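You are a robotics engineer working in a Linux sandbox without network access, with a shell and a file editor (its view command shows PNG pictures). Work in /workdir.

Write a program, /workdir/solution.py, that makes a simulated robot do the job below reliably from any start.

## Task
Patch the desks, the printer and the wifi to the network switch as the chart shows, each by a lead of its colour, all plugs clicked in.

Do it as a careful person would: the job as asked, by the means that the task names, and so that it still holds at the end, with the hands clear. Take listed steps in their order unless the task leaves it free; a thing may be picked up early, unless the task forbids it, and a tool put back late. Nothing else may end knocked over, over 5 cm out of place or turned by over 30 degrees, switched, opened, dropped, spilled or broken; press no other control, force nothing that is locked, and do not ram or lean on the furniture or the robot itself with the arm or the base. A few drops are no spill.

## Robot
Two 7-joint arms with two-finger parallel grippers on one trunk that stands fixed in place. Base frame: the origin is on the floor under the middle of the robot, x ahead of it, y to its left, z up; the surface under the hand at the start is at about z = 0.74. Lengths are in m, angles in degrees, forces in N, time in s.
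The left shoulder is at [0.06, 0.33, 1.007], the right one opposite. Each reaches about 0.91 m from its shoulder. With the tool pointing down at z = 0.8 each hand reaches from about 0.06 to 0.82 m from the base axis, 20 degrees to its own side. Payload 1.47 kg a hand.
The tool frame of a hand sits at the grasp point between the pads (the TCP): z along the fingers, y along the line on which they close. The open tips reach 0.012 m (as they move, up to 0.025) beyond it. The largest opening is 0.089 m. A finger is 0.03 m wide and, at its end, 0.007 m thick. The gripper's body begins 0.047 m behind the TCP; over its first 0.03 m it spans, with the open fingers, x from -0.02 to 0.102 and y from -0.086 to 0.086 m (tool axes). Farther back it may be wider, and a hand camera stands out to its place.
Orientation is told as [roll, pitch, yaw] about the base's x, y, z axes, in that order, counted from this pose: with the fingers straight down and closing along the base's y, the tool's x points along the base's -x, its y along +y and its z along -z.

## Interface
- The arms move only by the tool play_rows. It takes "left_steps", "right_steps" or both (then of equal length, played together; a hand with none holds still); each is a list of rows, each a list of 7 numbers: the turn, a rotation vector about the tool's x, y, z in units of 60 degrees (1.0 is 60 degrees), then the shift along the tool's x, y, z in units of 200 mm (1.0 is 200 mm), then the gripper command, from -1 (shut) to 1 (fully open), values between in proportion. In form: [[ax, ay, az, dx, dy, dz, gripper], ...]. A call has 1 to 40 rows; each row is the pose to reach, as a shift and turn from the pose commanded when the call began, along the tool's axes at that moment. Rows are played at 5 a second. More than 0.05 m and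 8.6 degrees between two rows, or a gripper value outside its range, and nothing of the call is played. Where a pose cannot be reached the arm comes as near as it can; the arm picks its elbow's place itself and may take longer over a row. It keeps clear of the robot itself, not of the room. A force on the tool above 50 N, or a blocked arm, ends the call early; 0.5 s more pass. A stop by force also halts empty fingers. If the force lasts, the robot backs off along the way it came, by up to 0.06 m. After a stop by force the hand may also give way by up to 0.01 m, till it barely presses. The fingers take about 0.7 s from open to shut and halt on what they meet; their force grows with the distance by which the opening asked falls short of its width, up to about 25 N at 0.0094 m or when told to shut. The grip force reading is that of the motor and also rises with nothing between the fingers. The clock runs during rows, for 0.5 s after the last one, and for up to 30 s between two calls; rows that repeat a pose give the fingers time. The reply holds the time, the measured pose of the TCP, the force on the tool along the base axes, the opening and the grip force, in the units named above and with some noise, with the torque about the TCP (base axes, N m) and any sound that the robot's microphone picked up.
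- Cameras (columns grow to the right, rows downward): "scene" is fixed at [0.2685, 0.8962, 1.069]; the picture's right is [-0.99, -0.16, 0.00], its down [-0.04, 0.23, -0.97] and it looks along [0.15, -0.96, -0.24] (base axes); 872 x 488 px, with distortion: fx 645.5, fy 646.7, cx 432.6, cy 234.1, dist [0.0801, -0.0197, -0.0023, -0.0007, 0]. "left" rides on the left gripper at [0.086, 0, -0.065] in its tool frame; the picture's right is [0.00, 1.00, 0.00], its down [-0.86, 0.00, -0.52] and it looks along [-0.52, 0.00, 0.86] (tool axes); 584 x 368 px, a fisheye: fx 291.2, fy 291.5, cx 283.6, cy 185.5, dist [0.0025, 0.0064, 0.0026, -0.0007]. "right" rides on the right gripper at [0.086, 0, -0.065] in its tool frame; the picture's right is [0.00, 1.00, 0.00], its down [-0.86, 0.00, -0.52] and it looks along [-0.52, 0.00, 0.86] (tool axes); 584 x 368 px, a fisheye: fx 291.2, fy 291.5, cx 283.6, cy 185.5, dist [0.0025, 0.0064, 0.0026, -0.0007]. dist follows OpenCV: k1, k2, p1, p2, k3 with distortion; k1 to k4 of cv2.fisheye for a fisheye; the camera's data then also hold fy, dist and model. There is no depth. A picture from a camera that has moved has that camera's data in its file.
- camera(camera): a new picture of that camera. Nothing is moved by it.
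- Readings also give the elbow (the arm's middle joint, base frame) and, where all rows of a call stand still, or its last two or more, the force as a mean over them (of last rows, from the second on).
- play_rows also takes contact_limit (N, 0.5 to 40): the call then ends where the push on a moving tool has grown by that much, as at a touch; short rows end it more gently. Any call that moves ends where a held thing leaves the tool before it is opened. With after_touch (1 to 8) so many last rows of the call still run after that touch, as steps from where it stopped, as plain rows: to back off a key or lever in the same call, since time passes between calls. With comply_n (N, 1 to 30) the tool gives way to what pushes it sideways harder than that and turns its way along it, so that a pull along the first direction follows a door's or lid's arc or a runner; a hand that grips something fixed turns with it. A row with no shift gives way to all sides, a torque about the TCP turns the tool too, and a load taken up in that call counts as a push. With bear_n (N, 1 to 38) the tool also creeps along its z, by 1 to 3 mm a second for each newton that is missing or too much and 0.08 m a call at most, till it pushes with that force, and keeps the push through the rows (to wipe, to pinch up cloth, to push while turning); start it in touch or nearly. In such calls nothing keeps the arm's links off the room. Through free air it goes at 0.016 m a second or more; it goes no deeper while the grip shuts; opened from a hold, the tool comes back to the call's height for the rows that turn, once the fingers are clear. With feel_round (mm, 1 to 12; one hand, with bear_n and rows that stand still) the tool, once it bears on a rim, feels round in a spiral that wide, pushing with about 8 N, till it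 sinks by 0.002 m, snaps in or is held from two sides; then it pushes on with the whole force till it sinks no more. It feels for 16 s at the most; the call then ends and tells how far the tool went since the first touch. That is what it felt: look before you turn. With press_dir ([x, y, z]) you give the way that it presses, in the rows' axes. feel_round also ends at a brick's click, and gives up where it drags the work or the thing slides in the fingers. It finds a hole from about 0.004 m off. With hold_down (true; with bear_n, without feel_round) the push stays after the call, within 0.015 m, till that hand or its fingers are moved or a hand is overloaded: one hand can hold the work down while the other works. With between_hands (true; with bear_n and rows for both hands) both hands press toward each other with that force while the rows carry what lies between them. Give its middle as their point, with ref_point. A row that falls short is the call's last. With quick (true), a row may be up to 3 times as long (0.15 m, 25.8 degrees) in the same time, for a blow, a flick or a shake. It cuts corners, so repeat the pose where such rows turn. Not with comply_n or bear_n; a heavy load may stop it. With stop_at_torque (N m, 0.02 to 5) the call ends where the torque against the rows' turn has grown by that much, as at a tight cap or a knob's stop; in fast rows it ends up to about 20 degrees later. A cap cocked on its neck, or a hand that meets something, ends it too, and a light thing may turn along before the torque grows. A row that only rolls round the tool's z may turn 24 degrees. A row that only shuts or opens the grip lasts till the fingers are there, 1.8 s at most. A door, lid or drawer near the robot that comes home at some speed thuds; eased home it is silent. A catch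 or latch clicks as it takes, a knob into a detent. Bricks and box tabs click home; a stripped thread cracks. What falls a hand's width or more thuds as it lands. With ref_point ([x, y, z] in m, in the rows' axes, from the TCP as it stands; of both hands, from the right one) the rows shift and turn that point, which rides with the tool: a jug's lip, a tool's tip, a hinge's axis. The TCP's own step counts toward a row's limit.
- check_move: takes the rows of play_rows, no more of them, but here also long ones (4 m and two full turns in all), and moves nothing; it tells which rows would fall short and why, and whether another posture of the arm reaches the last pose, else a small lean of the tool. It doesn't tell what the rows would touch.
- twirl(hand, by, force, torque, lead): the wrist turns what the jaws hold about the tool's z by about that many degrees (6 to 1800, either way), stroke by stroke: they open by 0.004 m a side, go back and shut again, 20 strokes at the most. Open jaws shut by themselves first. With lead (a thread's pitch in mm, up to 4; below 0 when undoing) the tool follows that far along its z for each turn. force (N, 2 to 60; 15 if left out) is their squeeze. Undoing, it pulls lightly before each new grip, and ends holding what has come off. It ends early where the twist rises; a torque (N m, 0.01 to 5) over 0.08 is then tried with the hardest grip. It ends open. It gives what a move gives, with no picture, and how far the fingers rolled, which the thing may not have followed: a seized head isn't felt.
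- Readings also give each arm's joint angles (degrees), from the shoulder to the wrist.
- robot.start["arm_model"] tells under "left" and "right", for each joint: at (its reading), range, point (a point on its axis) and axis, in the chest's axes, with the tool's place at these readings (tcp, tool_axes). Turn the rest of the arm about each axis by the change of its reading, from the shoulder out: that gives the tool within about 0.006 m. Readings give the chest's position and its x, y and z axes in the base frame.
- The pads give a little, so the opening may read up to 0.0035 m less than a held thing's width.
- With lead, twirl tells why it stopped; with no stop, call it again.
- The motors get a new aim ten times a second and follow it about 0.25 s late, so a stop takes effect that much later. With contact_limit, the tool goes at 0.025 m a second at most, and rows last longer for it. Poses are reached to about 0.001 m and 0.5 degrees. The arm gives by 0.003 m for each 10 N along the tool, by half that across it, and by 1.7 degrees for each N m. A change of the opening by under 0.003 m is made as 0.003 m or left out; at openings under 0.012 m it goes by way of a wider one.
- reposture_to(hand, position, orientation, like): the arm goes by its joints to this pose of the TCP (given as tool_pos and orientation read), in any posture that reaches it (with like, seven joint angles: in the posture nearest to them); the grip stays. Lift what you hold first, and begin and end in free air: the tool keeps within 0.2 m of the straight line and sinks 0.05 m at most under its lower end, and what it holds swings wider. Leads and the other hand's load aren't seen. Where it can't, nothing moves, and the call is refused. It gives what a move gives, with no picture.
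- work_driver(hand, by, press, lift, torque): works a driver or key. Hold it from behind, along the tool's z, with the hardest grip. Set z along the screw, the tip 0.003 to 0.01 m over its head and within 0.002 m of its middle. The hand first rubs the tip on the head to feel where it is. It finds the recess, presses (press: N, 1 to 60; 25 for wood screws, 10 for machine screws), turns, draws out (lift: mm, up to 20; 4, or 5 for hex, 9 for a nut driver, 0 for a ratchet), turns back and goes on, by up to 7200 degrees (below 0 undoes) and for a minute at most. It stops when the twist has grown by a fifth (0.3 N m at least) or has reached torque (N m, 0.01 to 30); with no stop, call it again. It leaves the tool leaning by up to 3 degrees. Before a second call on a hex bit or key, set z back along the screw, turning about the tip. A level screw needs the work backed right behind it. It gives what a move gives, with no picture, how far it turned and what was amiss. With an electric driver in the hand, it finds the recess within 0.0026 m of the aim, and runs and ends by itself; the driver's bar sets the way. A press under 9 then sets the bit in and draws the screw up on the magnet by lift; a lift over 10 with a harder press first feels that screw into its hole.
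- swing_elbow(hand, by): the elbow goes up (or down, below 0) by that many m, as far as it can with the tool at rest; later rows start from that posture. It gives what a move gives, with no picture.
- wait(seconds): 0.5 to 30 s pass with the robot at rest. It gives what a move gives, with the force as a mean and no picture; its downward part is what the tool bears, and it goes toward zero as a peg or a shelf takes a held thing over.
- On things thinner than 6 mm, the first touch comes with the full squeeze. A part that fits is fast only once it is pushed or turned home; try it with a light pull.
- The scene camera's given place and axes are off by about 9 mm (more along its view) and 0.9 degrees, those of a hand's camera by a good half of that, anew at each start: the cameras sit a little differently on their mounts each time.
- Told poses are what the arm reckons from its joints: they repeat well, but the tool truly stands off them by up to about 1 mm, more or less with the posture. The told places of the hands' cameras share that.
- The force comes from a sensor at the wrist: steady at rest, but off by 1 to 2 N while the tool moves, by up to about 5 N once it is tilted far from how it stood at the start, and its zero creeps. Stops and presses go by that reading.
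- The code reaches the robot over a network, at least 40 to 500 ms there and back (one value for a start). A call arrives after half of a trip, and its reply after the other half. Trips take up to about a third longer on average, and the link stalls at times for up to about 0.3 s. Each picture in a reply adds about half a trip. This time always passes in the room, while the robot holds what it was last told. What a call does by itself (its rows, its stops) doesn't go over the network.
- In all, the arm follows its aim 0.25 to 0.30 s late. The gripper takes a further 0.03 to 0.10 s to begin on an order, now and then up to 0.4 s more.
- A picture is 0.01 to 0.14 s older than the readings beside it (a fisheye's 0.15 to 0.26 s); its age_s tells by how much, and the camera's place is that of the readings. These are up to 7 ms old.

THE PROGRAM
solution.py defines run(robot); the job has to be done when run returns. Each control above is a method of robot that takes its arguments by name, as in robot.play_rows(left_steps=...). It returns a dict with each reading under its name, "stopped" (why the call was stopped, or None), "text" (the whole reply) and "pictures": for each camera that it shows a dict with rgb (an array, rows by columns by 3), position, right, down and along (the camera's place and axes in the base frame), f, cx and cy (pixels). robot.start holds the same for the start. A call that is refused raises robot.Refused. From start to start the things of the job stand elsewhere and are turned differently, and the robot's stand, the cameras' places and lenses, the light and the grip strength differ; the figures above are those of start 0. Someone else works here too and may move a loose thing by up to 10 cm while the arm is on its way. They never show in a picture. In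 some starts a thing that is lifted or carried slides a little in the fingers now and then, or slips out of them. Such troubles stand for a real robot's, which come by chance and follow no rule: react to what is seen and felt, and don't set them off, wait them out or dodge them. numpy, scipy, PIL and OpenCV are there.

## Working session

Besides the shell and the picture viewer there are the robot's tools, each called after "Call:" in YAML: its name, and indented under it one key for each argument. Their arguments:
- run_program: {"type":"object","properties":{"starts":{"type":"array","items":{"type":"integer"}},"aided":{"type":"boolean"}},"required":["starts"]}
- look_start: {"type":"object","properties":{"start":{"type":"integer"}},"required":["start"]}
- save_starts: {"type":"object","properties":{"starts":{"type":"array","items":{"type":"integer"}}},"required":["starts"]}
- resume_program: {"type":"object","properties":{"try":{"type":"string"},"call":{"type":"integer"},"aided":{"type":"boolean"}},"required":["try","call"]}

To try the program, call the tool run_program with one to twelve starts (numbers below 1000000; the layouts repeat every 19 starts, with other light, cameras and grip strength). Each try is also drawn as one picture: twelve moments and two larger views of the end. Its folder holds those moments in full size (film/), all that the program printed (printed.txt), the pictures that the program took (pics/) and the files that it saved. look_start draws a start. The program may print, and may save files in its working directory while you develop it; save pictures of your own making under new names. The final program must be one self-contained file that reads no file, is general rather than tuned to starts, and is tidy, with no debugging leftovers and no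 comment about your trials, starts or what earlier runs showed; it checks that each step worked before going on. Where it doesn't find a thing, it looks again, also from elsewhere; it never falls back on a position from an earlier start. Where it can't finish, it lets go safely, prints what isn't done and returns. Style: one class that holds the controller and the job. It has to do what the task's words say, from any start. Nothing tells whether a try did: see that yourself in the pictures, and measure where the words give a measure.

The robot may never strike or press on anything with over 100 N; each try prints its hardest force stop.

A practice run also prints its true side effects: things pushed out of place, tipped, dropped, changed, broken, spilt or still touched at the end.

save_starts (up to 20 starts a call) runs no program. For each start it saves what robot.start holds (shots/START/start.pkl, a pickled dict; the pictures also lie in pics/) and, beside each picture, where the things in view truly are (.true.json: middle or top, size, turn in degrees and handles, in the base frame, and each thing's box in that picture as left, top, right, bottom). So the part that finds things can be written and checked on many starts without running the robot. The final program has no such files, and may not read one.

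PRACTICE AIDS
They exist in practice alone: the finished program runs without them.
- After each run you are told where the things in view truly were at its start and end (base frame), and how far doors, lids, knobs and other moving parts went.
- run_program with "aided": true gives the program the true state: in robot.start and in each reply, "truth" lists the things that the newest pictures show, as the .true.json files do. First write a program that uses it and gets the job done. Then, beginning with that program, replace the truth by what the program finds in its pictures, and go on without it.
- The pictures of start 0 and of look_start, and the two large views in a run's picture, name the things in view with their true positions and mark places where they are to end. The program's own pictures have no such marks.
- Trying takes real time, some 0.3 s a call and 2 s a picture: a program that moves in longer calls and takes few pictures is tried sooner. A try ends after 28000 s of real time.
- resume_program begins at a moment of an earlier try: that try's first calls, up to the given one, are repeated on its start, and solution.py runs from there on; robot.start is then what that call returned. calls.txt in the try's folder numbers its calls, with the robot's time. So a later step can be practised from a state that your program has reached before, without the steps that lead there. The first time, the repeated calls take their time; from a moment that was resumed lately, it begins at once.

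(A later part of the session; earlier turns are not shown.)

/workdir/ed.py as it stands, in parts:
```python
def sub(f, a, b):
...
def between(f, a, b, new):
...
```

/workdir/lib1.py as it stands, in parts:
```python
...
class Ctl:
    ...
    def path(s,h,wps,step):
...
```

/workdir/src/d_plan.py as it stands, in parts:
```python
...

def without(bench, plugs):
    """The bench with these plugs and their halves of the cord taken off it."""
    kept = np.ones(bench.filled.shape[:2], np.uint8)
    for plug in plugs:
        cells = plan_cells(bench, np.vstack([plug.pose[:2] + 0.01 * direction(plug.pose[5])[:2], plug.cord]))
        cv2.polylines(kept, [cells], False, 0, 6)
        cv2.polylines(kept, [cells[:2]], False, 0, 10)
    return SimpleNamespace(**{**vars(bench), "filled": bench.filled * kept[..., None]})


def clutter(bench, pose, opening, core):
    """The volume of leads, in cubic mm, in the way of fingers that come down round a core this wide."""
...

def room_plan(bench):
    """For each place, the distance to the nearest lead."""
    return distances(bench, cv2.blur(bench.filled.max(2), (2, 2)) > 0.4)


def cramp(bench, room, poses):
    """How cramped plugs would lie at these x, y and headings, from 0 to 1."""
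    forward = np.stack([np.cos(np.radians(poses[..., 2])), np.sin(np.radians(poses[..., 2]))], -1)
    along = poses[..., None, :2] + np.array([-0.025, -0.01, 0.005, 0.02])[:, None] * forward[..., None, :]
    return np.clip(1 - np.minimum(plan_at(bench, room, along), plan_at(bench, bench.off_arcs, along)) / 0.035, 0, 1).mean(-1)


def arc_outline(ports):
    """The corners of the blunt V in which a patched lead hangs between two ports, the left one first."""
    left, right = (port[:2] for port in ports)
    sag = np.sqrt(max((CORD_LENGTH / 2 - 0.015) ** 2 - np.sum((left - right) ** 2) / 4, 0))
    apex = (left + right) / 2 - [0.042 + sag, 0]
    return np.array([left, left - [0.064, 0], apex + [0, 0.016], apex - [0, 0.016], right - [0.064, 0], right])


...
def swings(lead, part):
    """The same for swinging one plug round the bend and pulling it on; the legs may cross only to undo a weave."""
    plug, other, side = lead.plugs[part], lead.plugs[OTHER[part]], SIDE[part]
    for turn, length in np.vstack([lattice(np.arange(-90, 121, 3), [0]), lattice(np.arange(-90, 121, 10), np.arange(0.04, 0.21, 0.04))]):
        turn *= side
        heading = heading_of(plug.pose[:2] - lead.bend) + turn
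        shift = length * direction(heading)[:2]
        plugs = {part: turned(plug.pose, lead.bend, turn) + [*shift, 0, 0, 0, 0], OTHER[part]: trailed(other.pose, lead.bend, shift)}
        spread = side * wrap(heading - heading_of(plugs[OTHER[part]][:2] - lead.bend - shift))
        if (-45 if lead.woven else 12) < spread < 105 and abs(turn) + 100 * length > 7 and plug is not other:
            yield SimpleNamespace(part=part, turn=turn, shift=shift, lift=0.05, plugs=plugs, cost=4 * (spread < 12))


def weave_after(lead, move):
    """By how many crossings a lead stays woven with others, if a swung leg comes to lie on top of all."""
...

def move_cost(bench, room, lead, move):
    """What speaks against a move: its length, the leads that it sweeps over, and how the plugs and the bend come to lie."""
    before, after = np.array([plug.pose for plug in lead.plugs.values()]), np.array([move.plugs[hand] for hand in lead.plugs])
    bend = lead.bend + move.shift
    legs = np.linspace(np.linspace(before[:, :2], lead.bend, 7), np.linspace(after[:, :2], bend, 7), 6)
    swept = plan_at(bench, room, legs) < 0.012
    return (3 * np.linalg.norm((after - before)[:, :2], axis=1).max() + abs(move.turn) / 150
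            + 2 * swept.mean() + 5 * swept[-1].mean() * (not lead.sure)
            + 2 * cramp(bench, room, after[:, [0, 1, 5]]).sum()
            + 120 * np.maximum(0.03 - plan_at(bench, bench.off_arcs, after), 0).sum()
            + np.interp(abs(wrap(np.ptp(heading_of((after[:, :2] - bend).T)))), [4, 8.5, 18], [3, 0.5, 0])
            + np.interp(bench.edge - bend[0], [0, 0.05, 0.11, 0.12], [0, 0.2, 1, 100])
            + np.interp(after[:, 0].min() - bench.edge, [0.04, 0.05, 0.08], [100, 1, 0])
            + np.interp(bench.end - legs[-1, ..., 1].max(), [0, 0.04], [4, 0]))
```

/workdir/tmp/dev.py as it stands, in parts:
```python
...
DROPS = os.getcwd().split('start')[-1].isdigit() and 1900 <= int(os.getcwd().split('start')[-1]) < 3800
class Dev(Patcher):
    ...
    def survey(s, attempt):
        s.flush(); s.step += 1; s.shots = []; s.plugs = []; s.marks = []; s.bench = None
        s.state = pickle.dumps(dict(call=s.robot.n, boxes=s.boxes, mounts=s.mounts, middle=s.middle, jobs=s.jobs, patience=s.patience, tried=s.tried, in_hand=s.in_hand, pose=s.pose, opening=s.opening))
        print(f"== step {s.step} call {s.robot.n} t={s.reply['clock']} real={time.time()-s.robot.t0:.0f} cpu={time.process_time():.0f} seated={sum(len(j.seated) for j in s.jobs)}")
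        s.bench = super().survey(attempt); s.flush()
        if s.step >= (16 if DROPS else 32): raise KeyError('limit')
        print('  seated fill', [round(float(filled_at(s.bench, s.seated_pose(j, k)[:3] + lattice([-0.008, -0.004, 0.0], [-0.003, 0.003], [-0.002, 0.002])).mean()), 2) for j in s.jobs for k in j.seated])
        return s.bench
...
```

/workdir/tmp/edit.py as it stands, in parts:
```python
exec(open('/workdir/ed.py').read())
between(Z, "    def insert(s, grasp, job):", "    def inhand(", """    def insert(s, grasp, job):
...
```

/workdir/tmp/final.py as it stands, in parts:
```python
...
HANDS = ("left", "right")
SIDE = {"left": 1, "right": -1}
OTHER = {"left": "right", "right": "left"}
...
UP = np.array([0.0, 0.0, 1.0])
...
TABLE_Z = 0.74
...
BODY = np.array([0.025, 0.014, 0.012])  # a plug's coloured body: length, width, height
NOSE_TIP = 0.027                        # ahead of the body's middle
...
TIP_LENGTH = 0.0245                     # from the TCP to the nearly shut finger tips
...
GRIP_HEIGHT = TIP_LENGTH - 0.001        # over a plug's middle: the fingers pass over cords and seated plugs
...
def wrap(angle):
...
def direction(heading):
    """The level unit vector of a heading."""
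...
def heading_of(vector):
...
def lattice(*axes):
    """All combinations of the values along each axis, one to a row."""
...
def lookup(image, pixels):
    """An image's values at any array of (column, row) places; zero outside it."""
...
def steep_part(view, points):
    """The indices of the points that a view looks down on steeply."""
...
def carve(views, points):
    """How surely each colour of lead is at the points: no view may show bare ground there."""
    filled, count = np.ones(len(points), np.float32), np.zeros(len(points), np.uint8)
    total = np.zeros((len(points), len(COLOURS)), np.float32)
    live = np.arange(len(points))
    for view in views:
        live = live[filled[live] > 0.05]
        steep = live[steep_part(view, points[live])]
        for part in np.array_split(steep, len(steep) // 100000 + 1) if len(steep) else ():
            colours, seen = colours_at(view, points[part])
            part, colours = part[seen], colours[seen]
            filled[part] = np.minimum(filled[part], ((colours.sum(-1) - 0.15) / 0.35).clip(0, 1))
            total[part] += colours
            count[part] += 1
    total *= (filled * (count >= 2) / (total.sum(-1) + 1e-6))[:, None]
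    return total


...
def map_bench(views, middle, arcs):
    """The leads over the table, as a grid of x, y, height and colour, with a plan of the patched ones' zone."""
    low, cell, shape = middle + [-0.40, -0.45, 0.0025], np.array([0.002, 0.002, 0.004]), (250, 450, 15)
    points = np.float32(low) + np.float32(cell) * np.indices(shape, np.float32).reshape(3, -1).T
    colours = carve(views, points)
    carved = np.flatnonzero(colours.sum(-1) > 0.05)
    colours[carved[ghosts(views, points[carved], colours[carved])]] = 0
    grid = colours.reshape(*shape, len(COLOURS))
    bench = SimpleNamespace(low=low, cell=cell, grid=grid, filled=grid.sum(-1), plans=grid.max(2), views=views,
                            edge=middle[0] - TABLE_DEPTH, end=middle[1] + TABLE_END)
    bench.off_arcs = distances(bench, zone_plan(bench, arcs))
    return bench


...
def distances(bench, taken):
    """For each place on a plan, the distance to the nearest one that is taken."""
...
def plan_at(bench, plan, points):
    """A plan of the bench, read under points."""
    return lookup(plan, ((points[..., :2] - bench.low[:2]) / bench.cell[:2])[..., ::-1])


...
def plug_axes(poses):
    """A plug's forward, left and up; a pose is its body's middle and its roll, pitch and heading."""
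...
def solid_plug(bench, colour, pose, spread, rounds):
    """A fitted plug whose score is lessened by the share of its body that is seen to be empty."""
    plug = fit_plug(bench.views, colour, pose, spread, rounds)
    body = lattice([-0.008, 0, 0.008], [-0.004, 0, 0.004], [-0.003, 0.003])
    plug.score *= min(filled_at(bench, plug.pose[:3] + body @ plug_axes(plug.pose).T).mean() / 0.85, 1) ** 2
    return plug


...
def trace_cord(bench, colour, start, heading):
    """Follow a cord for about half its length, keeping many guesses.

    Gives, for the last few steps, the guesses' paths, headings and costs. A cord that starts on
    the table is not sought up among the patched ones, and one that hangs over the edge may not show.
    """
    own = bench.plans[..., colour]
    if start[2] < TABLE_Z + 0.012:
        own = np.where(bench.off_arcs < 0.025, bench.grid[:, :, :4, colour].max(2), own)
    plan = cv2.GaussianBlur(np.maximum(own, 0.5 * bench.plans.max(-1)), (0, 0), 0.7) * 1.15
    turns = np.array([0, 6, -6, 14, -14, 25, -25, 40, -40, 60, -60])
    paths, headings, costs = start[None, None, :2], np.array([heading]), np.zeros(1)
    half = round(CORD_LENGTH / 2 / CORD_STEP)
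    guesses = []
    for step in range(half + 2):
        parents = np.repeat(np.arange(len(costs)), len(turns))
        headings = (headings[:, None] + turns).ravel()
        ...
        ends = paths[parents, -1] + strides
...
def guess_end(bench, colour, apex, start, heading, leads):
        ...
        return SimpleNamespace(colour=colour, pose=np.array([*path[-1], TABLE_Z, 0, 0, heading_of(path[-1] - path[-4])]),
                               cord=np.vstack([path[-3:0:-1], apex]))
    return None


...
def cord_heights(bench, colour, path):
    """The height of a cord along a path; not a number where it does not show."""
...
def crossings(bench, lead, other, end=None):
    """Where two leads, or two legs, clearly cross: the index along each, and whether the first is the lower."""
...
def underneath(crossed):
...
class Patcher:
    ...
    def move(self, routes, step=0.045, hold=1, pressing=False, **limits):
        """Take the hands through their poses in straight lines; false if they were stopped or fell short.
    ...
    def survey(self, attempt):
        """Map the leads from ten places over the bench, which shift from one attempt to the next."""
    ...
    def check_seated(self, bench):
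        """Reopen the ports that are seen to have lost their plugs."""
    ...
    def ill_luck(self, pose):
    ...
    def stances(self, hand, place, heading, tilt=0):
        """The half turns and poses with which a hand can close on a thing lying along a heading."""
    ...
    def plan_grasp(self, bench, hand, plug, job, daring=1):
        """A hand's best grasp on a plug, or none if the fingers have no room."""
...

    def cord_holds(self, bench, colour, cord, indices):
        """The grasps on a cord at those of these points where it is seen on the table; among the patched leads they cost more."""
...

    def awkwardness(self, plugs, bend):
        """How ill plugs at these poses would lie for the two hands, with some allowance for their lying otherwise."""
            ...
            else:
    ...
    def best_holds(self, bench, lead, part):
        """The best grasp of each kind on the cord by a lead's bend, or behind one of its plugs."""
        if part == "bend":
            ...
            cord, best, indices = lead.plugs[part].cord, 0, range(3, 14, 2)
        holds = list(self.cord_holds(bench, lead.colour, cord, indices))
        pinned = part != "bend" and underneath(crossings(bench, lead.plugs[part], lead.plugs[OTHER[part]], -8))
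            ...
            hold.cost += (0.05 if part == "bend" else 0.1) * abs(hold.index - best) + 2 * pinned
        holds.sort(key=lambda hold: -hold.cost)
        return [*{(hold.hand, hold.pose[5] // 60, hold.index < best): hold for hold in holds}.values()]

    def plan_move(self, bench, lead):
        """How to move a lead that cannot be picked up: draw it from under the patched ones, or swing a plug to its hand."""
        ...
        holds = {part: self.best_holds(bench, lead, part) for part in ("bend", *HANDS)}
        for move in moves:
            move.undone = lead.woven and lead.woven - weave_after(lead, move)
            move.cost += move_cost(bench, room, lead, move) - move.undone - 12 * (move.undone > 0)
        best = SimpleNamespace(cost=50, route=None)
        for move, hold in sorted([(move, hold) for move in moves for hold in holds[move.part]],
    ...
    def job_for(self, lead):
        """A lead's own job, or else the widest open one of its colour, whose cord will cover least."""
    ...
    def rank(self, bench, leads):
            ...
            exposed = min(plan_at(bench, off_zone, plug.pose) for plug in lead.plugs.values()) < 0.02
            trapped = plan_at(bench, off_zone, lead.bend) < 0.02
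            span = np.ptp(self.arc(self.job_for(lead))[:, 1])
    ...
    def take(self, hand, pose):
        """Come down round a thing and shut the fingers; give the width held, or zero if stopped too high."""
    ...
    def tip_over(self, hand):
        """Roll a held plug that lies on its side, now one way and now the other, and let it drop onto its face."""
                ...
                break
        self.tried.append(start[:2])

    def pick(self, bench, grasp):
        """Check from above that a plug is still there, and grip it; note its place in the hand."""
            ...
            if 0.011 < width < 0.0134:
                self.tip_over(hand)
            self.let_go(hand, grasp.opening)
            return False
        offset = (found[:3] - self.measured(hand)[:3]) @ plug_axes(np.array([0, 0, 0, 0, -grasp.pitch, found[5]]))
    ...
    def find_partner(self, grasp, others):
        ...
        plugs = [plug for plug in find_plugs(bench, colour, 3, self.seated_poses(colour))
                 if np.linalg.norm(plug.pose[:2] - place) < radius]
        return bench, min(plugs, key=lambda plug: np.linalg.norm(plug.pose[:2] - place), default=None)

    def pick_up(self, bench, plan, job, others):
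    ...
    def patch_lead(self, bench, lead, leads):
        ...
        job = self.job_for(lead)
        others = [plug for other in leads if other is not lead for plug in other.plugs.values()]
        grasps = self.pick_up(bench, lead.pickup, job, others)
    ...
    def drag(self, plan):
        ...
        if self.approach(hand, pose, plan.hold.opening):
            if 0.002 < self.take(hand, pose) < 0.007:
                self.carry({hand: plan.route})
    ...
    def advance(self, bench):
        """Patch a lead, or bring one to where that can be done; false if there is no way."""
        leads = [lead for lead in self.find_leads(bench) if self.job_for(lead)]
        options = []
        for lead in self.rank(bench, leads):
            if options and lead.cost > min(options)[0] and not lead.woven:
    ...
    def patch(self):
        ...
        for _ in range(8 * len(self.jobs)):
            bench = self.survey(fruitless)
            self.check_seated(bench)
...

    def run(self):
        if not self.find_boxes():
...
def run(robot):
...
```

```bash
cd /workdir; cat tmp/lay.txt; cat mp.py
```

```text
026_38:0 020_20:0 019_2:0 022_3:0 019_4:0 025_5:0 019_6:0 019_7:0 025_8:0 019_9:0 026_48:0 025_11:0 026_50:0 026_51:0 026_52:0 026_53:0 025_17:0
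import sys,cv2,numpy as np,glob
# mp.py cols scale run:step,step ... -> tmp/a.png
cols=int(sys.argv[1]); sc=float(sys.argv[2]); ims=[]
for a in sys.argv[3:]:
    r,st=a.split(':'); r=r.replace('_','_start') if 'start' not in r else r
    fs=sorted(glob.glob(f'/workdir/runs/{r}/map*.png'))
    for k in st.split(','):
        if '-' in k[1:]: a_,b_=k.split('-'); sel=fs[int(a_):int(b_)+1]
        else: sel=[fs[int(k)]]
        ims+=[cv2.resize(cv2.imread(f),None,fx=sc,fy=sc,interpolation=cv2.INTER_AREA) for f in sel]
ims=[np.pad(i,((0,2),(0,2),(0,0)),constant_values=90) for i in ims]
while len(ims)%cols: ims.append(ims[0]*0)
cv2.imwrite('/workdir/tmp/a.png',np.vstack([np.hstack(ims[k:k+cols]) for k in range(0,len(ims),cols)]))
```

```bash
cd /workdir
cat > tmp/e1.py <<'E'
exec(open('/workdir/ed.py').read())
# memory
sub(C,'''        steep = live[steep_part(view, points[live])]
        for part in np.array_split(steep, len(steep) // 100000 + 1) if len(steep) else ():
            colours, seen''','''        part = live[steep_part(view, points[live])]
        if len(part):
            colours, seen''')
sub(C,'''    colours = carve(views, points)
''','''    colours = np.concatenate([carve(views, slab) for slab in np.array_split(points, 25)])
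''')
# off-map
sub(C,'''    """A plan of the bench, read under points."""
    return lookup(plan, ((points[..., :2] - bench.low[:2]) / bench.cell[:2])[..., ::-1])''',
'''    """A plan of the bench, read under points or at its rim next to them."""
    cells = (points[..., :2] - bench.low[:2]) / bench.cell[:2]
    return lookup(plan, cells.clip(0, np.array(plan.shape[:2]) - 1)[..., ::-1])''')
sub(C,'''(0, 0), 0.7) * 1.15
''','''(0, 0), 0.7) * 1.15
    plan = np.pad(plan[1:-1, 1:-1], 1)
''')
# plugs as hard obstacles
sub(D,'''def without(bench, plugs):''','''def add_plugs(bench, plugs):
    """Mark plugs on the bench, with their noses, which have no colour, as things that no finger may come down on."""
    spots = lattice(np.arange(-BODY[0] / 2, NOSE_TIP - 0.001, 0.001), np.linspace(-0.005, 0.005, 11), [-0.004, 0, 0.004])
    for plug in plugs:
        cells = np.int32(np.round((plug.pose[:3] + spots @ plug_axes(plug.pose).T - bench.low) / bench.cell))
        bench.filled[tuple(cells.clip(0, np.array(bench.filled.shape) - 1).T)] = 3


def without(bench, plugs):''')
sub(D,"plug.pose[:2] + 0.01 * direction(plug.pose[5])[:2], plug.cord]","plug.pose[:2] + 0.022 * direction(plug.pose[5])[:2], plug.cord]")
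between(D,'def room_plan','def arc_outline','''def room_plan(bench):
    """For each place, the distances to the nearest lead and to the nearest plug."""
    tops = bench.filled.max(2)
    return SimpleNamespace(leads=distances(bench, cv2.blur(tops, (2, 2)) > 0.4), plugs=distances(bench, tops > 2))


def cramp(bench, room, poses):
    """How cramped plugs would lie at these x, y and headings; over 1 if other plugs would bar the fingers."""
    forward = np.stack([np.cos(np.radians(poses[..., 2])), np.sin(np.radians(poses[..., 2]))], -1)
    along = poses[..., None, :2] + np.array([-0.025, -0.01, 0.005, 0.02])[:, None] * forward[..., None, :]
    off_leads = np.minimum(plan_at(bench, room.leads, along), plan_at(bench, bench.off_arcs, along))
    off_plugs = plan_at(bench, room.plugs, along[..., :3, :]).min(-1)
    return np.clip(1 - off_leads / 0.035, 0, 1).mean(-1) + np.interp(off_plugs, [0.014, 0.027], [1, 0])


''')
sub(D,"cost=4 * (spread < 12))","cost=2 * (spread < 12))")
between(D,'def move_cost','\0','') if 0 else None
s=open(D).read(); i=s.index('def move_cost')
open(D,'w').write(s[:i]+'''def spread_of(poses, bend):
    """The angle from a lead's right plug to its left one, seen from its bend; below zero if the legs are crossed."""
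    left, right = (heading_of(pose[:2] - bend) for pose in poses)
    return wrap(left - right)


def move_cost(bench, room, lead, move):
    """What speaks against a move: its length, the leads that it sweeps or drags over, and how it leaves the plugs and the bend."""
    before, after = np.array([plug.pose for plug in lead.plugs.values()]), np.array([move.plugs[hand] for hand in lead.plugs])
    bend = lead.bend + move.shift
    legs = np.linspace(np.linspace(before[:, :2], lead.bend, 7), np.linspace(after[:, :2], bend, 7), 6)
    swept = plan_at(bench, room.leads, legs) < 0.012
    trails = np.linspace(before, after, 12)[1:]
    dragged = [move.shift.any() and hand != move.part for hand in lead.plugs]
    return (3 * np.linalg.norm((after - before)[:, :2], axis=1).max() + abs(move.turn) / 150
            + 2 * swept.mean() + 5 * swept[-1].mean() * (not lead.sure)
            + 1.5 * np.sum(dragged & (plan_at(bench, room.plugs, trails).min(0) < 0.008))
            + 2 * cramp(bench, room, after[:, [0, 1, 5]]).sum()
            + 120 * np.maximum(0.03 - plan_at(bench, bench.off_arcs, after), 0).sum()
            + np.interp(spread_of(after, bend), [4, 8.5, 18], [3, 0.5, 0])
            + np.interp(bench.edge - bend[0], [0, 0.05, 0.11, 0.12], [0, 0.2, 1, 100])
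            + np.interp(after[:, 0].min() - bench.edge, [0.04, 0.05, 0.08], [100, 1, 0])
            + np.interp(bench.end - legs[-1, ..., 1].max(), [0, 0.04], [4, 0]))
''')
sub(D,"spread = side * wrap(heading - heading_of(plugs[OTHER[part]][:2] - lead.bend - shift))","spread = spread_of([plugs[hand] for hand in HANDS], lead.bend + shift)")
E
cat ed.py; python3 tmp/e1.py
```

```text
def sub(f, a, b):
    s=open(f).read(); assert s.count(a)==1, (f, a, s.count(a)); open(f,'w').write(s.replace(a,b))
def between(f, a, b, new):
    s=open(f).read(); i=s.index(a); j=s.index(b,i); open(f,'w').write(s[:i]+new+s[j:])
A,B,C,D,E,Z=['/workdir/src/'+n+'.py' for n in ('a_head','b_chart','c_leads','d_plan','e_job','z_dev')]
```

```bash
cd /workdir && cat > tmp/e2.py <<'E'
exec(open('/workdir/ed.py').read())
between(E,'    def cord_holds','    def awkwardness','''    def holds_at(self, bench, place, heading, opening, core, index, cost):
        """Either hand's holds on a thing as wide as this core; among the patched leads they cost more."""
        for hand in HANDS:
            for flip, pose in self.stances(hand, place, heading):
                risk = (clutter(bench, pose, opening, core) / 120 + self.ill_luck(pose)
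                        + 60 * max(0.025 - plan_at(bench, bench.off_arcs, pose), 0))
                yield SimpleNamespace(hand=hand, pose=pose, opening=opening, core=core, index=index,
                                      cost=cost + risk + 0.3 * bool(flip) - 0.5 * SIDE[hand] * pose[1])

    def cord_holds(self, bench, colour, cord, indices):
        """The holds on a cord at those of these points where it is seen on the table."""
        heights = cord_heights(bench, colour, cord)
        for k in indices:
            if np.isnan(heights[k]) or cord[k, 0] < bench.edge:
                continue
            heading = heading_of(cord[k - 2] - cord[k + 2])
            bend = abs(wrap(heading_of(cord[k - 3] - cord[k]) - heading_of(cord[k] - cord[k + 3])))
            for opening, aside in ((0.02, 0), (0.014, 0), (0.014, 0.0025), (0.014, -0.0025)):
                place = [*cord[k], max(heights[k] - 0.005, TABLE_Z - 0.001) + TIP_LENGTH] + aside * direction(heading + 90)
                yield from self.holds_at(bench, place, heading, opening, 0.008, k, bend / 60 + 30 * (0.01 - opening / 2 + abs(aside)))

    def plug_holds(self, bench, plug):
        """The holds on the body of a plug that is well seen."""
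        for ahead in (0, 0.008, 0.016) if getattr(plug, "score", 0) > 0.55 else ():
            place = plug.pose[:3] + ahead * direction(plug.pose[5]) + GRIP_HEIGHT * UP
            yield from self.holds_at(bench, place, plug.pose[5], 0.022, 0.016, -1, 0.9 + 15 * ahead)

''')
between(E,'        holds = list(self.cord_holds','        holds.sort','''        holds, pinned = list(self.cord_holds(bench, lead.colour, cord, indices)), 0
        if part != "bend":
            holds += self.plug_holds(bench, lead.plugs[part])
            crossed = spread_of([plug.pose for plug in lead.plugs.values()], lead.bend) < 0
            pinned = (12 if crossed else 2) * underneath(crossings(bench, lead.plugs[part], lead.plugs[OTHER[part]], -8))
        for hold in holds:
            hold.cost += (0.05 if part == "bend" else 0.1) * abs(hold.index - best) + pinned
''')
sub(E,'''"""The best grasp of each kind on the cord by a lead's bend, or behind one of its plugs."""''','''"""The best hold of each kind by a lead's bend, or at one of its plugs; of crossed legs, the upper one is to be moved."""''')
sub(E,'''        for move in moves:
            move.undone = lead.woven and lead.woven - weave_after(lead, move)
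            move.cost += move_cost(bench, room, lead, move) - move.undone - 12 * (move.undone > 0)
''','''        barred = [hand for hand in HANDS if self.barred(bench, lead, hand)]
        for move in moves:
            move.undone = lead.woven and lead.woven - weave_after(lead, move)
            move.cost += move_cost(bench, room, lead, move) - move.undone - 12 * (move.undone > 0)
            move.cost += 4 * any(np.linalg.norm((move.plugs[hand] - lead.plugs[hand].pose)[:2]) < 0.02 for hand in barred)
''')
sub(E,'''    def plan_move(self''','''    def barred(self, bench, lead, hand):
        """Whether a hand can reach its plug of a lead but finds no room for its fingers."""
        plug = lead.plugs[hand]
        return (any(self.stances(hand, plug.pose[:3] + GRIP_HEIGHT * UP, plug.pose[5]))
                and not self.plan_grasp(without(bench, [lead.plugs[OTHER[hand]]]), hand, plug, self.job_for(lead)))

    def plan_move(self''')
sub(E,"if 0.002 < self.take(hand, pose) < 0.007:","if 0.001 < plan.hold.core - self.take(hand, pose) < 0.006:")
sub(E,'''                break
        self.tried.append(start[:2])
''','''                break
''')
sub(E,'''                self.tip_over(hand)
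            self.let_go''','''                self.tip_over(hand)
            self.tried.append(pose[:2])
            self.let_go''')
sub(E,'''< radius]
        return bench,''','''< radius]
        add_plugs(bench, others)
        return bench,''')
sub(E,"others = [plug for other in leads if other is not lead for plug in other.plugs.values()]","others = seen_plugs(other for other in leads if other is not lead)")
sub(E,'''        options = []
        for lead in self.rank''','''        add_plugs(bench, seen_plugs(leads))
        options = []
        for lead in self.rank''')
sub(D,'''def add_plugs(''','''def seen_plugs(leads):
    """The leads' loose plugs, but for those that are only guessed."""
    return [plug for lead in leads for plug in lead.plugs.values() if plug.score > 0]


def add_plugs(''')
sub(C,"                               cord=np.vstack([path[-3:0:-1], apex]))","                               score=0, cord=np.vstack([path[-3:0:-1], apex]))")
sub(E,'getattr(plug, "score", 0)','plug.score')
sub(E,"trapped = plan_at(bench, off_zone, lead.bend) < 0.02","trapped = plan_at(bench, off_zone, lead.bend) < 0.02 or lead.bend[0] < bench.edge - 0.04")
between(E,'            bench = self.survey(fruitless)','    def run(self)','''            fruitless = 0 if self.advance(self.survey(fruitless)) else fruitless + 1
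            if fruitless > 5 or (fruitless and all(len(job.seated) == 2 for job in self.jobs)):
                break

''')
sub(E,'''false if there is no way."""
''','''false if there is no need or no way."""
        self.check_seated(bench)
''')
sub(Z,"16 if DROPS else 32","20 if DROPS else 36")
E
python3 tmp/e2.py && python3 t30.py 4 0.55 027_72:13 027_72:14 027_72:27 027_72:31 027_58:12 027_58:18 027_58:19 027_58:20 027_74:1 027_74:2 027_74:4 027_70:5 027_70:7 027_65:1 027_60:2 027_60:3 2>&1 | grep -E "###|PATCH|DRAG|time|Error|line" | cut -c1-170; python3 t40.py 027_64:0
```

```text
### 027_72:13
  DRAG swingl blue {hold={hand=left pose=[0.2712 0.0986 0.7640 0.0 0.0 29.9] opening=0.0200 core=0.0080 index=3 cost=0.3139} route=([0.2712 0.0986 0.8140 0.0 0.0 29.9], [
time 7.0
### 027_72:14
  DRAG swingr blue {hold={hand=left pose=[0.2579 0.0607 0.7638 0.0 0.0 41.6] opening=0.0200 core=0.0080 index=3 cost=0.2906} route=([0.2579 0.0607 0.8138 0.0 0.0 41.6], [
time 6.9
### 027_72:27
  DRAG swingr blue {hold={hand=left pose=[0.2353 0.0058 0.7641 0.0 0.0 52.1] opening=0.0200 core=0.0080 index=3 cost=0.2985} route=([0.2353 0.0058 0.8141 0.0 0.0 52.1], [
time 5.6
### 027_72:31
  DRAG swingr blue {hold={hand=right pose=[0.2110 -0.0374 0.7635 0.0 0.0 45.4] opening=0.0140 core=0.0080 index=11 cost=4.2570} route=([0.2110 -0.0374 0.8135 0.0 0.0 45.4
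time 6.4
### 027_58:12
  DRAG swingr blue {hold={hand=left pose=[0.5988 0.4501 0.7647 0.0 0.0 189.1] opening=0.0200 core=0.0080 index=5 cost=0.5749} route=([0.5988 0.4501 0.8147 0.0 0.0 189.1],
time 9.0
### 027_58:18
  DRAG draw yellow {hold={hand=left pose=[0.3164 0.3282 0.7658 0.0 0.0 128.9] opening=0.0140 core=0.0080 index=31 cost=1.4382} route=([0.3164 0.3282 0.7958 0.0 0.0 128.9]
time 4.5
### 027_58:19
  DRAG swingl blue {hold={hand=left pose=[0.4043 0.1597 0.7697 0.0 0.0 -31.4] opening=0.0220 core=0.0160 index=-1 cost=1.2510} route=([0.4043 0.1597 0.8197 0.0 0.0 -31.4]
time 3.9
### 027_58:20
  DRAG swingl yellow {hold={hand=left pose=[0.3380 0.2061 0.7680 0.0 0.0 126.0] opening=0.0140 core=0.0080 index=3 cost=2.2684} route=([0.3380 0.2061 0.8180 0.0 0.0 126.0
time 4.0
### 027_74:1
  DRAG draw green {hold={hand=right pose=[0.4119 -0.1206 0.7648 0.0 0.0 -14.7] opening=0.0200 core=0.0080 index=33 cost=0.8090} route=([0.4119 -0.1206 0.7948 0.0 0.0 -14.
time 12.3
### 027_74:2
  DRAG draw green {hold={hand=right pose=[0.4328 -0.0930 0.7658 0.0 0.0 -3.0] opening=0.0140 core=0.0080 index=35 cost=0.8304} route=([0.4328 -0.0930 0.7958 0.0 0.0 -3.0]
time 10.4
### 027_74:4
  DRAG swingl green {hold={hand=right pose=[0.4987 -0.0549 0.7695 0.0 0.0 -9.3] opening=0.0220 core=0.0160 index=-1 cost=1.0857} route=([0.4987 -0.0549 0.8195 0.0 0.0 -9.
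time 9.7
### 027_70:5
  PATCH yellow {'panel': 6, 'switch': 7} {grasps=({hand=left flip=0 pose=[0.5605 0.2542 0.7698 0.0 0.0 25.0] opening=0.0190 back=0.0045 pitch=0 cost=0.8255}, {hand=right 
time 9.6
### 027_70:7
  DRAG draw yellow {hold={hand=left pose=[0.4304 0.1961 0.7645 0.0 0.0 24.6] opening=0.0200 core=0.0080 index=27 cost=0.7181} route=([0.4304 0.1961 0.7945 0.0 0.0 24.6], 
time 9.6
### 027_65:1
  PATCH green {'panel': 4, 'switch': 6} {grasps=({hand=left flip=0 pose=[0.4764 0.1600 0.7693 0.0 0.0 6.2] opening=0.0280 back=0.0085 pitch=0 cost=0.1711}, {hand=right fl
time 9.4
### 027_60:2
  DRAG swingr green {hold={hand=right pose=[0.4941 -0.0766 0.7635 0.0 0.0 -13.9] opening=0.0140 core=0.0080 index=7 cost=0.8880} route=([0.4941 -0.0766 0.8135 0.0 0.0 -13
time 9.8
### 027_60:3
  DRAG draw green {hold={hand=left pose=[0.3930 0.0039 0.7635 0.0 0.0 -10.0] opening=0.0200 core=0.0080 index=29 cost=0.8152} route=([0.3930 0.0039 0.7935 0.0 0.0 -10.0],
time 10.2
start cur 98 peak 98 tm [0, 0] cpu 0.6
load cur 186 peak 197 tm [73, 90] cpu 1.1
map cur 255 peak 255 tm [108, 144] cpu 2.2
leads cur 259 peak 259 tm [112, 148] cpu 12.6
adv cur 265 peak 265 tm [115, 152] cpu 28.1
```

View /workdir/tmp/a.png

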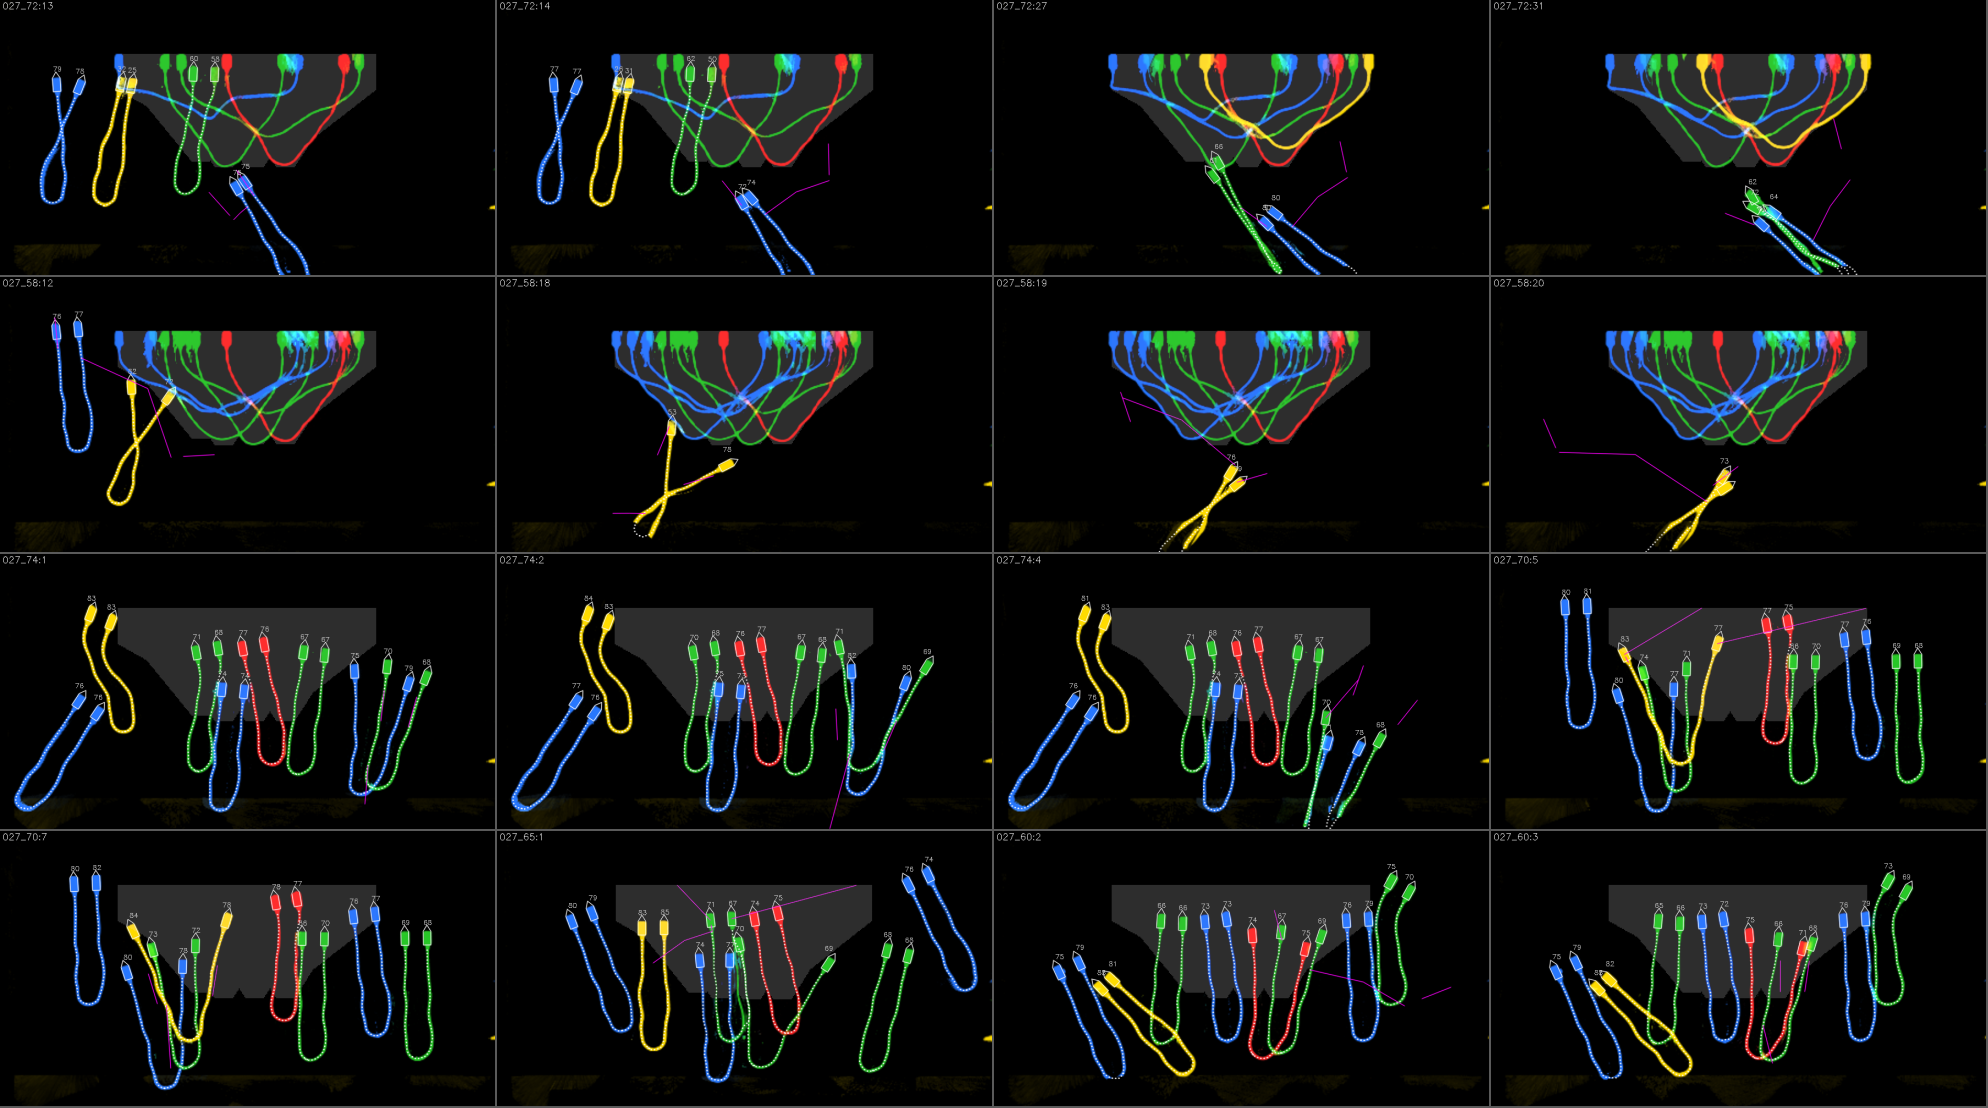

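```bash
cd /workdir && cat > tmp/e3.py <<'E'
exec(open('/workdir/ed.py').read())
sub(D,'''    dragged = [move.shift.any() and hand != move.part for hand in lead.plugs]
''','''    hooking = (plan_at(bench, room.plugs, trails) < 0.008) | (
        (plan_at(bench, room.leads, trails) < 0.004) & (plan_at(bench, bench.off_arcs, trails) > 0.015))
    dragged = hooking.any(0) & [move.shift.any() and hand != move.part for hand in lead.plugs]
''')
sub(D,"            + 1.5 * np.sum(dragged & (plan_at(bench, room.plugs, trails).min(0) < 0.008))\n","            + np.sum(dragged * (3 - hooking.argmax(0) / 5))\n")
sub(E,'''            move.cost += 4 * any(np.linalg.norm((move.plugs[hand] - lead.plugs[hand].pose)[:2]) < 0.02 for hand in barred)
''','''            left_barred = sum(np.linalg.norm((move.plugs[hand] - lead.plugs[hand].pose)[:2]) < 0.02 for hand in barred)
            move.cost += 4 * (0 < left_barred == len(barred))
''')
E
python3 tmp/e3.py && python3 t30.py 4 0.55 027_74:1 027_74:2 027_74:3 027_70:7 027_60:3 027_72:0 027_72:10 027_72:12 027_58:2 027_58:4 027_58:8 027_58:10 2>&1 | grep -E "###|PATCH|DRAG|Error|line" | sed 's/route=.*) cost/cost/' | cut -c1-170; python3 t41.py 027_74:3:g 2>&1 | head -12 | cut -c1-200
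```

```text
### 027_74:1
  DRAG draw green {hold={hand=right pose=[0.4119 -0.1206 0.7648 0.0 0.0 -14.7] opening=0.0200 core=0.0080 index=33 cost=0.8090} cost=3.4401} PRED ([0.5226 -0.1473 0.7458 
### 027_74:2
  DRAG draw green {hold={hand=right pose=[0.4328 -0.0930 0.7658 0.0 0.0 -3.0] opening=0.0140 core=0.0080 index=35 cost=0.8304} cost=3.4003} PRED ([0.4884 -0.0689 0.7461 0
### 027_74:3
  DRAG draw green {hold={hand=right pose=[0.4327 -0.0930 0.7658 0.0 0.0 -5.0] opening=0.0140 core=0.0080 index=35 cost=0.8799} cost=3.4467} PRED ([0.4879 -0.0685 0.7459 0
### 027_70:7
  DRAG swingl yellow {hold={hand=left pose=[0.5723 0.2598 0.7697 0.0 0.0 24.6] opening=0.0220 core=0.0160 index=-1 cost=1.0028} cost=2.4691} PRED ([0.5859 0.1906 0.7462 0
### 027_60:3
  DRAG draw green {hold={hand=left pose=[0.3930 0.0039 0.7635 0.0 0.0 -10.0] opening=0.0200 core=0.0080 index=29 cost=0.8152} cost=3.5592} PRED ([0.4840 -0.0276 0.7464 0.
### 027_72:0
  PATCH green {'panel': 4, 'switch': 6} {grasps=({hand=left flip=0 pose=[0.5036 0.1983 0.7694 0.0 0.0 -0.7] opening=0.0280 back=0.0085 pitch=0 cost=0.5463}, {hand=right f
### 027_72:10
  DRAG draw red {hold={hand=left pose=[0.3122 0.0617 0.7635 0.0 0.0 161.1] opening=0.0200 core=0.0080 index=49 cost=0.3775} cost=3.7512} PRED ([0.3545 0.0355 0.7460 0.0 -
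### 027_72:12
  DRAG draw blue {hold={hand=left pose=[0.2506 0.1626 0.7635 0.0 0.0 1.4] opening=0.0200 core=0.0080 index=33 cost=0.3687} cost=4.2278} PRED ([0.3046 0.0944 0.7475 0.0 -9
### 027_58:2
  DRAG draw red {hold={hand=left pose=[0.3673 0.0924 0.7635 0.0 0.0 164.9] opening=0.0200 core=0.0080 index=49 cost=0.4341} cost=2.7165} PRED ([0.4532 0.1242 0.7463 0.0 -
### 027_58:4
  DRAG draw green {hold={hand=left pose=[0.4598 0.2587 0.7647 0.0 0.0 177.1] opening=0.0200 core=0.0080 index=27 cost=0.9540} cost=5.5478} PRED ([0.4518 0.2697 0.7460 0.0
### 027_58:8
  DRAG draw blue {hold={hand=left pose=[0.3427 0.1802 0.7638 0.0 0.0 162.5] opening=0.0200 core=0.0080 index=49 cost=0.4717} cost=5.3853} PRED ([0.4076 0.1770 0.7471 0.0 
### 027_58:10
  DRAG swingr blue {hold={hand=left pose=[0.5984 0.4499 0.7645 0.0 0.0 189.2] opening=0.0200 core=0.0080 index=5 cost=0.5750} cost=4.1447} PRED ([0.4096 0.2478 0.7460 0.0
### 027_74:3:g edge 0.348 bend [ 0.4066 -0.0979] [0.6267 -0.0739 0.7459 0.0 -1.1 11.5] [0.5908 -0.2318 0.7461 0.0 0.3 -31.8] True
bend holds [('r', 59, -30, 1.2), ('l', 55, 162, 1.0), ('l', 37, 187, 2.2), ('r', 37, -173, 2.1), ('l', 37, 7, 1.9), ('r', 37, 7, 1.8), ('l', 35, 175, 1.3), ('r', 35, -185, 1.2), ('l', 35, -5, 1.0), ('
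     [(2.6, 0.0, 0.9, 0.0, 0.13), (2.6, 0.0, 0.9, 0.0, 0.14), (2.8, 0.0, 0.9, 0.0, 0.12)]
     [(2.6, 0.0, 0.9, 0.0, 0.13), (2.6, 0.0, 0.9, 0.0, 0.14), (2.8, 0.0, 0.9, 0.0, 0.12)]
left offarcs 1.0
left holds [('l', 11, 184, 5.5), ('r', 11, -176, 5.5), ('l', 11, 4, 5.2), ('r', 11, 4, 5.2), ('l', -1, 12, 3.1), ('r', -1, 12, 1.2)]
     [(3.1, 0.0, 3.1, 27.0, 0.0), (3.2, 0.0, 3.1, 30.0, 0.0), (3.4, 0.0, 1.2, 9.0, 0.0)]
     [(3.4, 0.0, 1.2, 9.0, 0.0), (3.1, 0.0, 3.1, 27.0, 0.0), (3.2, 0.0, 3.1, 30.0, 0.0)]
right offarcs 1.0
right holds [('r', 9, -206, 4.2), ('r', 9, -26, 3.9), ('l', 11, 151, 7.1), ('l', 11, -29, 6.8), ('r', -1, -212, 1.3), ('r', -1, -32, 1.0)]
     [(2.0, 0.8, 1.0, -9.0, 0.0), (2.0, 0.8, 1.0, -12.0, 0.0), (2.1, 0.8, 1.0, -15.0, 0.0)]
     [(2.0, 0.8, 1.0, -9.0, 0.0), (2.0, 0.8, 1.0, -12.0, 0.0), (2.1, 0.8, 1.0, -15.0, 0.0)]
```

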